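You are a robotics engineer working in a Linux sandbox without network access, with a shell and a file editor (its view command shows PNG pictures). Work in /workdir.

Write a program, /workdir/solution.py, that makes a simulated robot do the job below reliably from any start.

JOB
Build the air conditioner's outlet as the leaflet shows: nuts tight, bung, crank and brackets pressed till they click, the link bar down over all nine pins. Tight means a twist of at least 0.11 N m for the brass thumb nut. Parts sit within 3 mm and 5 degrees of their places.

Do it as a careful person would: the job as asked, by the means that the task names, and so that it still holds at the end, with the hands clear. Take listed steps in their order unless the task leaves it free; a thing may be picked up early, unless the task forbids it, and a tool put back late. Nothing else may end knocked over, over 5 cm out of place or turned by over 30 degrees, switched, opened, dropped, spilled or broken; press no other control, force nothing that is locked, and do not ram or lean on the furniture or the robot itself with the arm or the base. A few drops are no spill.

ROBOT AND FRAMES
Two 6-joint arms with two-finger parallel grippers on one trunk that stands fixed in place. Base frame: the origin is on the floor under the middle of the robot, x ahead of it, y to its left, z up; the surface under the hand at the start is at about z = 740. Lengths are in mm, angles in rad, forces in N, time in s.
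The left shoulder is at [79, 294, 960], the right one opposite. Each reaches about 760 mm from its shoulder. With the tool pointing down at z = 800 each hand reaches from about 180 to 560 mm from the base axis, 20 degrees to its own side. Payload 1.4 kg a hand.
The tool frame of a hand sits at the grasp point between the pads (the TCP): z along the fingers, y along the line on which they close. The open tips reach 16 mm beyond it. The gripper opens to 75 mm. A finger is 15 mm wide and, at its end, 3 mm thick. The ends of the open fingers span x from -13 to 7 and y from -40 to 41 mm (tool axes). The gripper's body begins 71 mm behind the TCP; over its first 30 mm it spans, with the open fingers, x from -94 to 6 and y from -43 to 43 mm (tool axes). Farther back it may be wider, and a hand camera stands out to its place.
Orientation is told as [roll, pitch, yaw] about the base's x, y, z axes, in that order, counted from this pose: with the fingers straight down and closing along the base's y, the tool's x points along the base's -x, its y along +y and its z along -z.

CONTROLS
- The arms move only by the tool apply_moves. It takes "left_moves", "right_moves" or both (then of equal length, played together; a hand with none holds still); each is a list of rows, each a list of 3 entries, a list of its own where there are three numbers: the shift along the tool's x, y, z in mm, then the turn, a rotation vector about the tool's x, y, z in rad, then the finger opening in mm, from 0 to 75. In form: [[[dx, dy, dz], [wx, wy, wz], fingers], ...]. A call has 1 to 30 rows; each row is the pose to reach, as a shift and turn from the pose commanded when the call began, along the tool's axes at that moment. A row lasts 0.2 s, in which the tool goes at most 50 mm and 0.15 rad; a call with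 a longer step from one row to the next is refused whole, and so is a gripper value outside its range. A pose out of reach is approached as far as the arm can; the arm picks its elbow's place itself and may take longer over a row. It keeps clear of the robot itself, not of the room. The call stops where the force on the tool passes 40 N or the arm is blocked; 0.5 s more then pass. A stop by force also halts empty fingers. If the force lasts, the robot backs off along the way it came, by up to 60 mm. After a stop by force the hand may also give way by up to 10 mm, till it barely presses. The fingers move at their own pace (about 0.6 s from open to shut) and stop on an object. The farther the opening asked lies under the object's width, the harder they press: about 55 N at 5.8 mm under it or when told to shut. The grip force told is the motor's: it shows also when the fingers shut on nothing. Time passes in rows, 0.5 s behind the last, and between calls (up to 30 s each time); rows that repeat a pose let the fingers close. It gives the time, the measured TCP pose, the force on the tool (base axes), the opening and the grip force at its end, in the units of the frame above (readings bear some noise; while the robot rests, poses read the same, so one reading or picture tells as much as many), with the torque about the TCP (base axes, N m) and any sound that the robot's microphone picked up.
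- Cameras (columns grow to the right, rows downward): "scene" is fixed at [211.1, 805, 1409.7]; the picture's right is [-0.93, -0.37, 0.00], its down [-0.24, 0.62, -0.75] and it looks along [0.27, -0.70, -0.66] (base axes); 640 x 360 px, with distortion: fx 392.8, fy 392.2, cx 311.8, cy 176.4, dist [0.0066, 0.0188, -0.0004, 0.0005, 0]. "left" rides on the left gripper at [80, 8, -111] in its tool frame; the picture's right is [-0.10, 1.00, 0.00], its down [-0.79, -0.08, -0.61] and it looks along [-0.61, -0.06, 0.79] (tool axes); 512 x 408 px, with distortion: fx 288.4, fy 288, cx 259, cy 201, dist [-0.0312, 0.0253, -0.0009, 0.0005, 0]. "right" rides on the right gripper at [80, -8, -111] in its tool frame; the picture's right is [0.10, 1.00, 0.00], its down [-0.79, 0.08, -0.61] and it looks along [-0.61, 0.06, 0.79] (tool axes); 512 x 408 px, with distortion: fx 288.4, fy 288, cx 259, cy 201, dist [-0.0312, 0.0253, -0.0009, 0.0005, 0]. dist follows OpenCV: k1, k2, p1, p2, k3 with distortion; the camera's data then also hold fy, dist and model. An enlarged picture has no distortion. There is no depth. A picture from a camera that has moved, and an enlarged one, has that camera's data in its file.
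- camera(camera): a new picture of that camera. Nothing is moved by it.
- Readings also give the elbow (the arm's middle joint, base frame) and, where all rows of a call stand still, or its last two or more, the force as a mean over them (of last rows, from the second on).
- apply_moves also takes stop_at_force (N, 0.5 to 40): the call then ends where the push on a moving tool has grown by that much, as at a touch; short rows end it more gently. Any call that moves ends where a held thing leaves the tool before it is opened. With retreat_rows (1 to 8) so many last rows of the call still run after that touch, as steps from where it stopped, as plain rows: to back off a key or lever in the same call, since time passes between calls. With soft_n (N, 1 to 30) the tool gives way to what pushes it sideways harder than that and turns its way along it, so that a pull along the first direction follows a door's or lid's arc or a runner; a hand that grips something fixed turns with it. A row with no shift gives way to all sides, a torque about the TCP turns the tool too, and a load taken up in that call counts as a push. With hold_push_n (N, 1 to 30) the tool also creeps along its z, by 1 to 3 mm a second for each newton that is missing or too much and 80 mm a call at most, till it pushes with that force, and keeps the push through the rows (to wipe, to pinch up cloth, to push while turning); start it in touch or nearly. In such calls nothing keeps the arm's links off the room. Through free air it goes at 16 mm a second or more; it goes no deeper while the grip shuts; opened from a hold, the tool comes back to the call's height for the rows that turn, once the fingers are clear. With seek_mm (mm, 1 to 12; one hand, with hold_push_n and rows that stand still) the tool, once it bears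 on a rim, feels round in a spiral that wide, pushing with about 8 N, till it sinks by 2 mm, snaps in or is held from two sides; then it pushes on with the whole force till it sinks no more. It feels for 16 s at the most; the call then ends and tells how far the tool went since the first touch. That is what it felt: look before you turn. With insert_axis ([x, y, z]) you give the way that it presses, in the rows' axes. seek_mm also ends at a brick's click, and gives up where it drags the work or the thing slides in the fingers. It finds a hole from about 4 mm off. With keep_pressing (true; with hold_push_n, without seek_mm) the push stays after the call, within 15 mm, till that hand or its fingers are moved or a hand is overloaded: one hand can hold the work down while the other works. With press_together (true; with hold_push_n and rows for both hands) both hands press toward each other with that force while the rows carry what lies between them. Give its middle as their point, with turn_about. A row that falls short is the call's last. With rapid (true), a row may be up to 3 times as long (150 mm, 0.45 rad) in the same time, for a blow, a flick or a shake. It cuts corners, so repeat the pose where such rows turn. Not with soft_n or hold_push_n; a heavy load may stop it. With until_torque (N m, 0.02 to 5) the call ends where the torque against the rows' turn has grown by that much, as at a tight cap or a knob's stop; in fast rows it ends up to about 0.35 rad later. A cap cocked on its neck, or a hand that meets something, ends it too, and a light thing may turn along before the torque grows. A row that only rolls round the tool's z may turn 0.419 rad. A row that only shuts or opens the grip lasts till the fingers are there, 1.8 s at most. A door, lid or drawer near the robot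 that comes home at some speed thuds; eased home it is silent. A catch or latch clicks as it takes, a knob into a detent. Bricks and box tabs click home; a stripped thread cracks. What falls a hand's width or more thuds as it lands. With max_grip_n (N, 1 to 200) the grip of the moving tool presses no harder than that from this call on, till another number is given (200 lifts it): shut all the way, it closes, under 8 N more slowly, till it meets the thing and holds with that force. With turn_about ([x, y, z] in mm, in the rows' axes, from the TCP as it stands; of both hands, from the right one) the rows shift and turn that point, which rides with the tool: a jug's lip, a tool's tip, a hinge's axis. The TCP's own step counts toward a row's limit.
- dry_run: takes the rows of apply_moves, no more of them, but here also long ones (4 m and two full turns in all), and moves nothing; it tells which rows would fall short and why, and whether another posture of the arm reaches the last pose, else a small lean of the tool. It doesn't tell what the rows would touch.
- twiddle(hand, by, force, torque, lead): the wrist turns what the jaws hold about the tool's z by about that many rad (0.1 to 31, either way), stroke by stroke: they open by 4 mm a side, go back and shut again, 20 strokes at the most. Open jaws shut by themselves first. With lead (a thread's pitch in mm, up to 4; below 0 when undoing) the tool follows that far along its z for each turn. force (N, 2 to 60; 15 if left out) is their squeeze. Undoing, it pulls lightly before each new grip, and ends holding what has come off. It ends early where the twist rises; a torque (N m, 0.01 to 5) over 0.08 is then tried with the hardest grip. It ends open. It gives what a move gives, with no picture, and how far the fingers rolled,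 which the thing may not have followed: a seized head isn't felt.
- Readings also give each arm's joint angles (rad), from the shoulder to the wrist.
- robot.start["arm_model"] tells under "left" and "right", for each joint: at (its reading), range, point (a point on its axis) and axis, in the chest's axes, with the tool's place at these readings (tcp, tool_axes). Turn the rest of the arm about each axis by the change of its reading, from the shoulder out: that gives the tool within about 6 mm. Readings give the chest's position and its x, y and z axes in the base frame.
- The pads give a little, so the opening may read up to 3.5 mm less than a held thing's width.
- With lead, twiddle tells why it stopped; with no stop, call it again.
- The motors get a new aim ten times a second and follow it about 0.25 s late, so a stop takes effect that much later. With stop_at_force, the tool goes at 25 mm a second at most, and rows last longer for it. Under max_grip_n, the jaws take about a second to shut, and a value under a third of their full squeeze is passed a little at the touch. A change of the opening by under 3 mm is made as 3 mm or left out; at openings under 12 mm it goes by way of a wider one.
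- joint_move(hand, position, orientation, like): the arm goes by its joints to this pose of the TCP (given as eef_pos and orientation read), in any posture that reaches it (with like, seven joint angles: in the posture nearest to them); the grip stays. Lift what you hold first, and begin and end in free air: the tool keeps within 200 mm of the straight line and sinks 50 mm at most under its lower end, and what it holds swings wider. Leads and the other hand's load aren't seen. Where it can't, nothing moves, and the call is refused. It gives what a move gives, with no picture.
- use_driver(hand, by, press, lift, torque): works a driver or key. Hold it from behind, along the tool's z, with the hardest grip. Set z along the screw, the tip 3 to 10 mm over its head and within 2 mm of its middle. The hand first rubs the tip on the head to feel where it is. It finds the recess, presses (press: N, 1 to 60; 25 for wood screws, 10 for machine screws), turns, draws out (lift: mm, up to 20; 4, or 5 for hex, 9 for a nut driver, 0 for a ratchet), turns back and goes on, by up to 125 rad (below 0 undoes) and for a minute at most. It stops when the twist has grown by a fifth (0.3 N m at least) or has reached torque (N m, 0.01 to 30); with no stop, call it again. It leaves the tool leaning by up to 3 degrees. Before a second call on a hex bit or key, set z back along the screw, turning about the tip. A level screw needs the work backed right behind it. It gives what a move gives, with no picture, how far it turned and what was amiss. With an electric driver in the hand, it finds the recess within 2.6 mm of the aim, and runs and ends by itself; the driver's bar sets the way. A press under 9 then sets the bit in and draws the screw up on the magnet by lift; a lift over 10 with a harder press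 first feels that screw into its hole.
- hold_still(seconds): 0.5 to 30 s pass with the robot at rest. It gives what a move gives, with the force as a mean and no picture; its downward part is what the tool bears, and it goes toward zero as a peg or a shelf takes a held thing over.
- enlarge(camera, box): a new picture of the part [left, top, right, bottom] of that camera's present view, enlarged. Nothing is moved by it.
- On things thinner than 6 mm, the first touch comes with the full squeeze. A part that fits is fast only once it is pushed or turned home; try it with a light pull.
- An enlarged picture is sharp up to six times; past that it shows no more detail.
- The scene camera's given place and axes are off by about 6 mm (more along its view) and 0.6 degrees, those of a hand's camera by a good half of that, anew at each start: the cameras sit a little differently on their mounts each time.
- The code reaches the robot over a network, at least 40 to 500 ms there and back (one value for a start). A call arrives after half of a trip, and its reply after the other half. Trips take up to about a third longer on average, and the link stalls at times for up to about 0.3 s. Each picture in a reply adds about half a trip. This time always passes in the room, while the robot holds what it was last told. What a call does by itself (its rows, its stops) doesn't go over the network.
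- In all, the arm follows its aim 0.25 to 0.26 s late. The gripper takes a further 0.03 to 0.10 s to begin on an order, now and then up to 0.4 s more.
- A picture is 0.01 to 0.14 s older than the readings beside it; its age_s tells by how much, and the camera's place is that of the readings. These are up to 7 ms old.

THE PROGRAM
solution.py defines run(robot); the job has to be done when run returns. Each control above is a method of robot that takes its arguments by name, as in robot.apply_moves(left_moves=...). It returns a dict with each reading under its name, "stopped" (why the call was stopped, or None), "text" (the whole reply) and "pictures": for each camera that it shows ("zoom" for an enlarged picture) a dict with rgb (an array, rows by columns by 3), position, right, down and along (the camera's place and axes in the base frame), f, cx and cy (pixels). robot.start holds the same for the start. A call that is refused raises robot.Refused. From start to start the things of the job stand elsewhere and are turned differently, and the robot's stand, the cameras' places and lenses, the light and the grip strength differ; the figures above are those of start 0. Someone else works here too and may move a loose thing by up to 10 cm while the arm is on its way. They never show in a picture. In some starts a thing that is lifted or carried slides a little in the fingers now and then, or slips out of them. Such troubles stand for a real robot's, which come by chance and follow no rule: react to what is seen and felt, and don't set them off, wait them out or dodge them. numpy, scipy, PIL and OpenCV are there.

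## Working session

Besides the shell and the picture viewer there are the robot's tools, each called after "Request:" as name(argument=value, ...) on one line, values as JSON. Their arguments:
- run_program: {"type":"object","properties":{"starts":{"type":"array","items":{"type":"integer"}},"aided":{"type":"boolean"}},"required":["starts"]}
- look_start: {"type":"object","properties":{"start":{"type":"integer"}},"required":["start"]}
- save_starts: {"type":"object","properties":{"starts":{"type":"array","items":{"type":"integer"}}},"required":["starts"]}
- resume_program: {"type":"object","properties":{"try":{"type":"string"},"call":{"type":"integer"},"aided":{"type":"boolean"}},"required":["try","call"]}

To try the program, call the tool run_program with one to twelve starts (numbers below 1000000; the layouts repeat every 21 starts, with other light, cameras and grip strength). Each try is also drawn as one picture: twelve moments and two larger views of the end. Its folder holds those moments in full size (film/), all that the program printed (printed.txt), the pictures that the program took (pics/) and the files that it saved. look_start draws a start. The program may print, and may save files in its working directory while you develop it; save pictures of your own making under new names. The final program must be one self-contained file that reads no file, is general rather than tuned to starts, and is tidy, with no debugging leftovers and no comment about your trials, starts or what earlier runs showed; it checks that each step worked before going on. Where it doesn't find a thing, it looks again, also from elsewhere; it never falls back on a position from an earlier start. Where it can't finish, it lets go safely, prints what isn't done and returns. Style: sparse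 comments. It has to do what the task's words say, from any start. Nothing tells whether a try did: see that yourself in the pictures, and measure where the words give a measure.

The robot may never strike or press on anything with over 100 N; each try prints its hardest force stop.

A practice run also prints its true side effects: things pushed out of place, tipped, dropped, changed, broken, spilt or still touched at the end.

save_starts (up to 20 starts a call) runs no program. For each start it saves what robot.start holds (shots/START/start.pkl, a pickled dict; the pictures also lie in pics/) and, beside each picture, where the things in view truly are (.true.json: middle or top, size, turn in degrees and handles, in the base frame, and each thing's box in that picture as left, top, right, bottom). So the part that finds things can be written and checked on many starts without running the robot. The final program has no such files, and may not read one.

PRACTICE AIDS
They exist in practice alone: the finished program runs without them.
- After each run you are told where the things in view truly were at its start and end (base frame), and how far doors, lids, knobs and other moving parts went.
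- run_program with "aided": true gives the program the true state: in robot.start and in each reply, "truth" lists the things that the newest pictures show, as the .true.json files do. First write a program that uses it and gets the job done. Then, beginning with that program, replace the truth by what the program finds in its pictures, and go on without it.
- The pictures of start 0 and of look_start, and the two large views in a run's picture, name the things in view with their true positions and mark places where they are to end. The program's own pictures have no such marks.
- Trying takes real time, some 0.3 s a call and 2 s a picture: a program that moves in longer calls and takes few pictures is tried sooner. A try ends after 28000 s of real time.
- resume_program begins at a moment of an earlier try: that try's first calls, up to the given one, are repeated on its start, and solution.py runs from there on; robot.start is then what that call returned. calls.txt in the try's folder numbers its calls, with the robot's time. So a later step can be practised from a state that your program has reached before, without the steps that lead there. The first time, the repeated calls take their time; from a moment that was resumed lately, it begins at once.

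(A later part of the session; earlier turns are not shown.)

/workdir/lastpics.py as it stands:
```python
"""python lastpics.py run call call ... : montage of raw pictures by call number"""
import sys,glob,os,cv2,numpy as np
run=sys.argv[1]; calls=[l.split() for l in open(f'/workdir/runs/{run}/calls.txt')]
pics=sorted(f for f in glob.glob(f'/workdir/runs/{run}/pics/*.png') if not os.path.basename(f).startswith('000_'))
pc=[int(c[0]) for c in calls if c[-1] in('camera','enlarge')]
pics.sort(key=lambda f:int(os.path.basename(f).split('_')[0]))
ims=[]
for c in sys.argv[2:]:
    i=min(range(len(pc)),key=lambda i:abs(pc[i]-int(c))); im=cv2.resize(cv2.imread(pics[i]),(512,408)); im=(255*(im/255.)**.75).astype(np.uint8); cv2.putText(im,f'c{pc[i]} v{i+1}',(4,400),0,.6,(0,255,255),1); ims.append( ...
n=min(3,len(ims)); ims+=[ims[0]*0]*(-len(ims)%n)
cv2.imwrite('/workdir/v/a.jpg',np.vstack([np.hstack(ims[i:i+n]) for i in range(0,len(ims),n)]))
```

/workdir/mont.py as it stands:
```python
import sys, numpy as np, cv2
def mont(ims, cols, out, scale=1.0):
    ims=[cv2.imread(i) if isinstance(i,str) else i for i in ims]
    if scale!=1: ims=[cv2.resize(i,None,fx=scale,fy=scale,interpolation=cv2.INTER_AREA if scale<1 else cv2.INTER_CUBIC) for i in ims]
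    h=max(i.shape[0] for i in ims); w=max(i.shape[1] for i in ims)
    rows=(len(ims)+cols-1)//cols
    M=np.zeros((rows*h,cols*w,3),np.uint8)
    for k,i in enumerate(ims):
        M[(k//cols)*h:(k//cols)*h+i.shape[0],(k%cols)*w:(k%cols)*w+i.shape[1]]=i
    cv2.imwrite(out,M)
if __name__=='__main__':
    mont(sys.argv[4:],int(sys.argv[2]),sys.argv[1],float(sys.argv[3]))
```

```bash
cd /workdir && python lastpics.py 021_start9 884 885 887 888 1440 1436; grep -n "thing nut\|thing parts" runs/021_start9/out.txt | sed -n '1,3p;37,45p' | cut -c1-100
```

```text
32:  80 c51   thing parts block [ 435.4 -210.4  740.2] y0 t0 w0.87
46:  80 c51   thing nut [619.2 -42.9 739.8] y-0 t0 w1.40
47:  80 c51   thing nut [ 531.2 -313.3  739.8] y0 t0 w1.38
```

View /workdir/v/a.jpg

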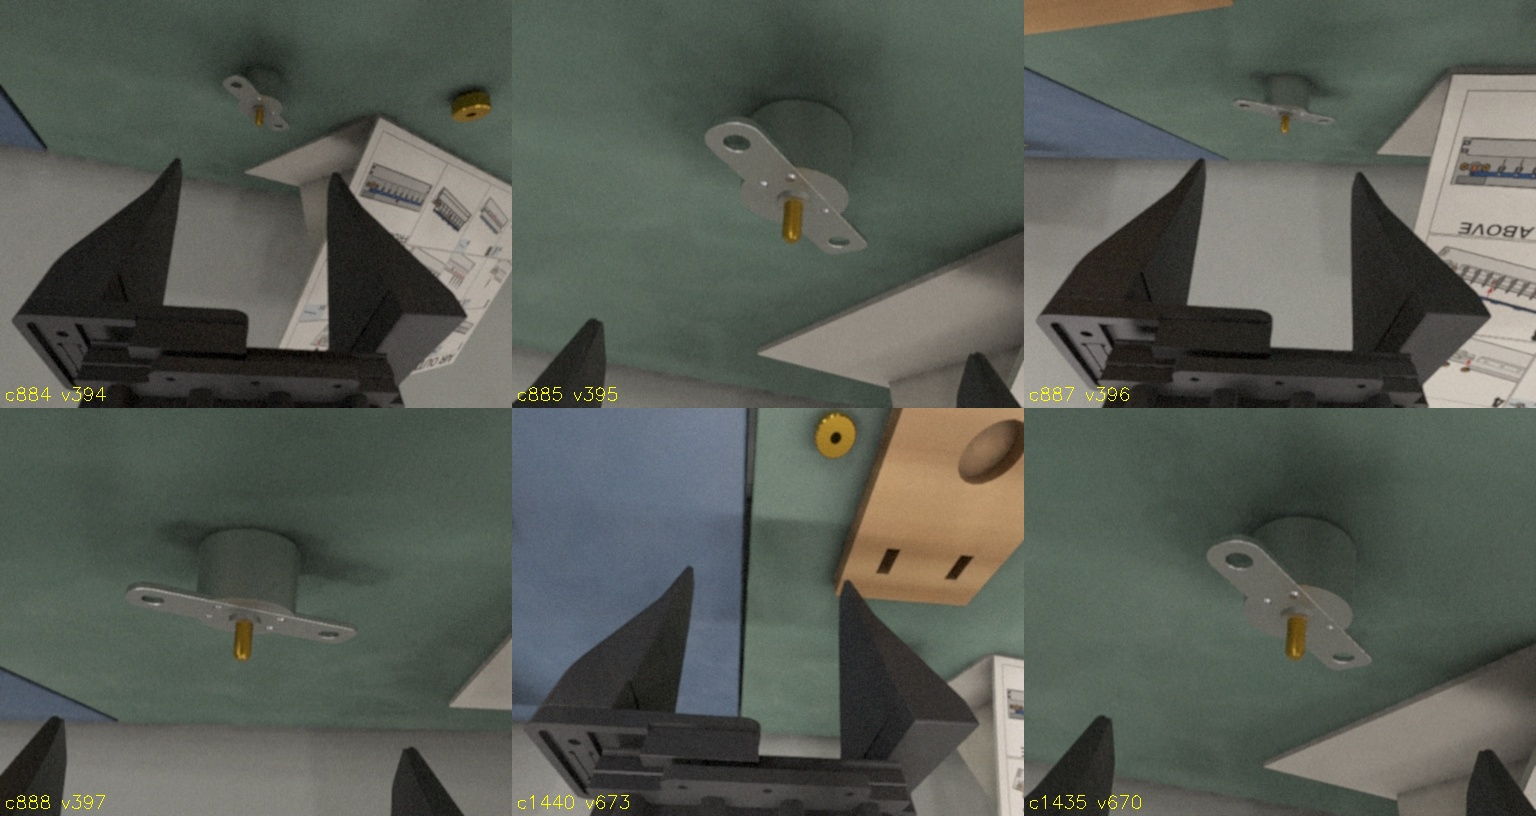

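```bash
cd /workdir && grep -h "held nut\|see motor\|held motor\|see nut" runs/021_start0/out.txt | awk '{print $3,$4,$5,$6}' | sed -n '1,14p' | tr '\n' ';'; python mont.py v/a.jpg 3 1 runs/021_start0/v{511,512,526,532,534}.jpg runs/021_start16/v056.jpg
```

```text
v333 see motor 0.81/162;v334 see motor 0.94/145;v335 see motor 0.90/145;v336 see motor 0.82/172;v337 held motor 0.82/156;v339 held motor 0.78/121;v340 held motor 0.74/128;v341 held motor 0.80/128;v342 held motor 0.78/128;v343 held motor 0.73/130;v345 see motor 0.87/133;v347 see nut 0.82/89;v348 see nut 0.85/87;v349 see nut 0.75/86;
```

View /workdir/v/a.jpg

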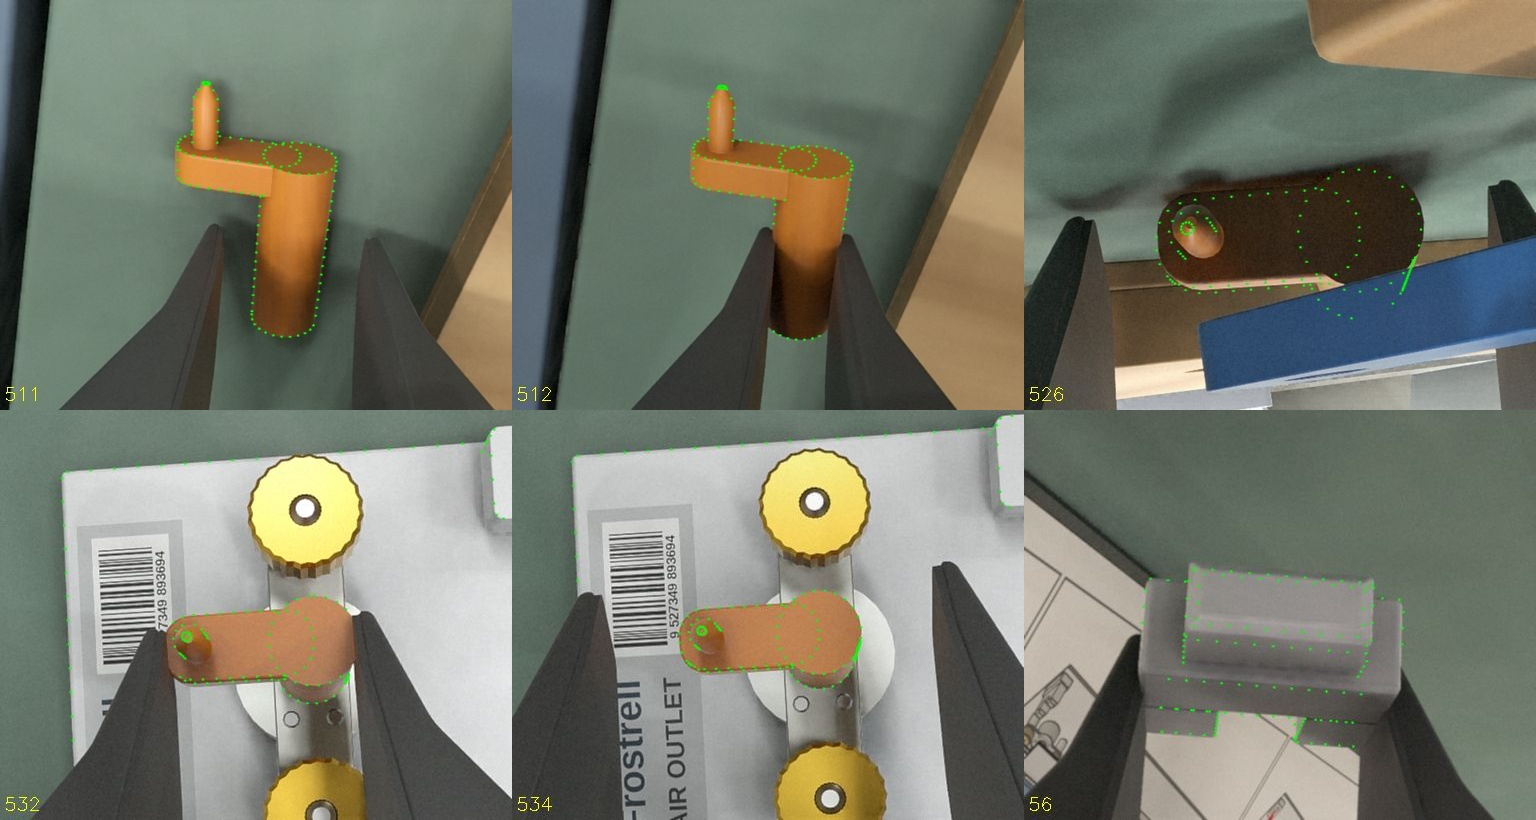

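```bash
cd /workdir && wc -l src/*.py && cat src/kin.py
```

```text
   148 src/arm.py
   205 src/belief.py
    67 src/dbg.py
   455 src/job.py
   167 src/kin.py
   179 src/parts.py
   397 src/plan.py
   369 src/scene.py
   316 src/see.py
    29 src/x0.py
    24 src/x1.py
    18 src/x10.py
    53 src/x11.py
    17 src/x2.py
    37 src/x3.py
    17 src/x4.py
    24 src/x5.py
    15 src/x6.py
    24 src/x7.py
    22 src/x8.py
    41 src/x9.py
    46 src/xl.py
    73 src/xs.py
  2743 total
import collections
import contextlib
import copy
import math
import numpy as np
import cv2
from scipy.spatial.transform import Rotation

DEG = math.pi / 180
TABLE = 740.0
MM_DEG = np.array([1, 1, 1, DEG, DEG, DEG])
UP = np.array([0.0, 0.0, 1.0])
SIDE = {'left': 1.0, 'right': -1.0}


# ---------------------------------------------------------------- poses

def vec(*a):
    return np.array(a, float)


def unit(v):
    return v / max(np.linalg.norm(v), 1e-12)


def wrap(a, period=2 * math.pi):
    return (a + period / 2) % period - period / 2


def pose(p=(0, 0, 0), R=None):
    T = np.eye(4)
    T[:3, 3] = p
    if R is not None:
        T[:3, :3] = R
    return T


def shift(x=0.0, y=0.0, z=0.0):
    return pose((x, y, z))


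def rot_x(a):
    c, s = math.cos(a), math.sin(a)
    return np.array([[1, 0, 0, 0], [0, c, -s, 0], [0, s, c, 0], [0, 0, 0, 1.0]])


def rot_y(a):
    c, s = math.cos(a), math.sin(a)
    return np.array([[c, 0, s, 0], [0, 1, 0, 0], [-s, 0, c, 0], [0, 0, 0, 1.0]])


def rot_z(a):
    c, s = math.cos(a), math.sin(a)
    return np.array([[c, -s, 0, 0], [s, c, 0, 0], [0, 0, 1, 0], [0, 0, 0, 1.0]])


def inv(T):
    return pose(-T[:3, :3].T @ T[:3, 3], T[:3, :3].T)


def apply(T, pts):
    return np.asarray(pts, float) @ T[:3, :3].T + T[:3, 3]


def exp(x):
    return pose(x[:3], cv2.Rodrigues(np.array(x[3:6], float))[0])


def log(T):
    return np.concatenate([T[:3, 3], Rotation.from_matrix(T[:3, :3]).as_rotvec()])


def gap(A, B):
    d = log(inv(A) @ B)
    return np.linalg.norm(d[:3]), np.linalg.norm(d[3:])


def heading(T):
    return math.atan2(T[1, 0], T[0, 0])


def raised(T, dz):
    return shift(z=dz) @ T


def tilt(T):
    return math.acos(min(abs(T[2, 2]), 1))


DOWN = rot_y(math.pi)


def aimed(p, yaw=0.0, pitch=0.0, roll=0.0):
    """A tool pose, in degrees from pointing straight down; pitch lowers the camera's side."""
    return pose(p) @ rot_z(yaw * DEG) @ rot_y(-pitch * DEG) @ rot_x(roll * DEG) @ DOWN


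# ---------------------------------------------------------------- kinematics

Q_LOW = vec(-2.58, -1.536, 0.24, -1.536, -1.536, -2.059)
Q_HIGH = vec(2.58, 2.059, 3.054, 1.536, 1.536, 2.059)
UPPER, FORE, BEND = 264.0, math.hypot(245, 60), math.atan2(60, 245)
LEAST_BEND = 0.2


def root(hand):
    return vec(60, 300 * SIDE[hand], 960)


def shoulder_distance(hand, p):
    return np.linalg.norm((p - root(hand))[:2])


def nearest_hand(p):
    return 'left' if p[1] > 0 else 'right'


def frames(hand, q):
    a = pose(root(hand)) @ rot_z(q[0])
    b = a @ shift(x=20) @ rot_y(q[1])
    c = b @ shift(z=UPPER) @ rot_y(q[2])
    d = c @ shift(-60, 0, 245) @ rot_y(q[3])
    e = d @ shift(z=74) @ rot_x(q[4])
    f = e @ rot_z(q[5])
    return a, b, c, d, e, f, f @ shift(44, 0, 166.3)


def forward(hand, q):
    return frames(hand, q)[-1]


def joints(hand, T):
    """Joint angles that give the tool pose or poses T; where it is too far, the nearly stretched arm."""
    w = T[..., :3, 3] - 166.3 * T[..., :3, 2] - 44 * T[..., :3, 0] - root(hand)
    q1 = np.arctan2(w[..., 1], w[..., 0])
    c, s = np.cos(q1)[..., None], np.sin(q1)[..., None]
    ahead, aside, up = c * T[..., 0, :3] + s * T[..., 1, :3], c * T[..., 1, :3] - s * T[..., 0, :3], T[..., 2, :3]
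    pitch = np.arctan2(ahead[..., 2], up[..., 2]) % (2 * math.pi)
    r = np.hypot(w[..., 0], w[..., 1]) - 20 - 74 * np.sin(pitch)
    z = w[..., 2] - 74 * np.cos(pitch)
    e = np.arccos(np.clip((r * r + z * z - UPPER ** 2 - FORE ** 2) / (2 * UPPER * FORE), -1, math.cos(LEAST_BEND)))
    q2 = np.arctan2(r, z) - np.arctan2(FORE * np.sin(e), UPPER + FORE * np.cos(e))
    return np.stack([q1, q2, e + BEND, pitch - q2 - e - BEND, -np.arcsin(np.clip(aside[..., 2], -1, 1)),
                     np.arctan2(aside[..., 0], aside[..., 1])], -1)


def slack(q):
    """How far (rad) a posture is from the nearest joint limit or the stretched arm."""
    room = np.minimum(q - Q_LOW, Q_HIGH - q)
    room[..., 2] = 0.5 * (room[..., 2] - LEAST_BEND)
    return room.min(-1)


def read_joints(hand, reply):
    a = reply[hand + '_joint angles']
    s = -SIDE[hand]
    return vec(s * a[0], a[1], a[3], a[4], s * (a[5] - math.pi / 2), s * a[6])


def read_pose(hand, reply):
    R = Rotation.from_euler('xyz', reply[hand + '_orientation']).as_matrix()
    return pose(reply[hand + '_eef_pos'], R) @ DOWN


def camera_pose(picture):
    axes = np.array([picture['right'], picture['down'], picture['along']]).T
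    return pose(picture['position'], Rotation.from_matrix(axes).as_matrix())
```

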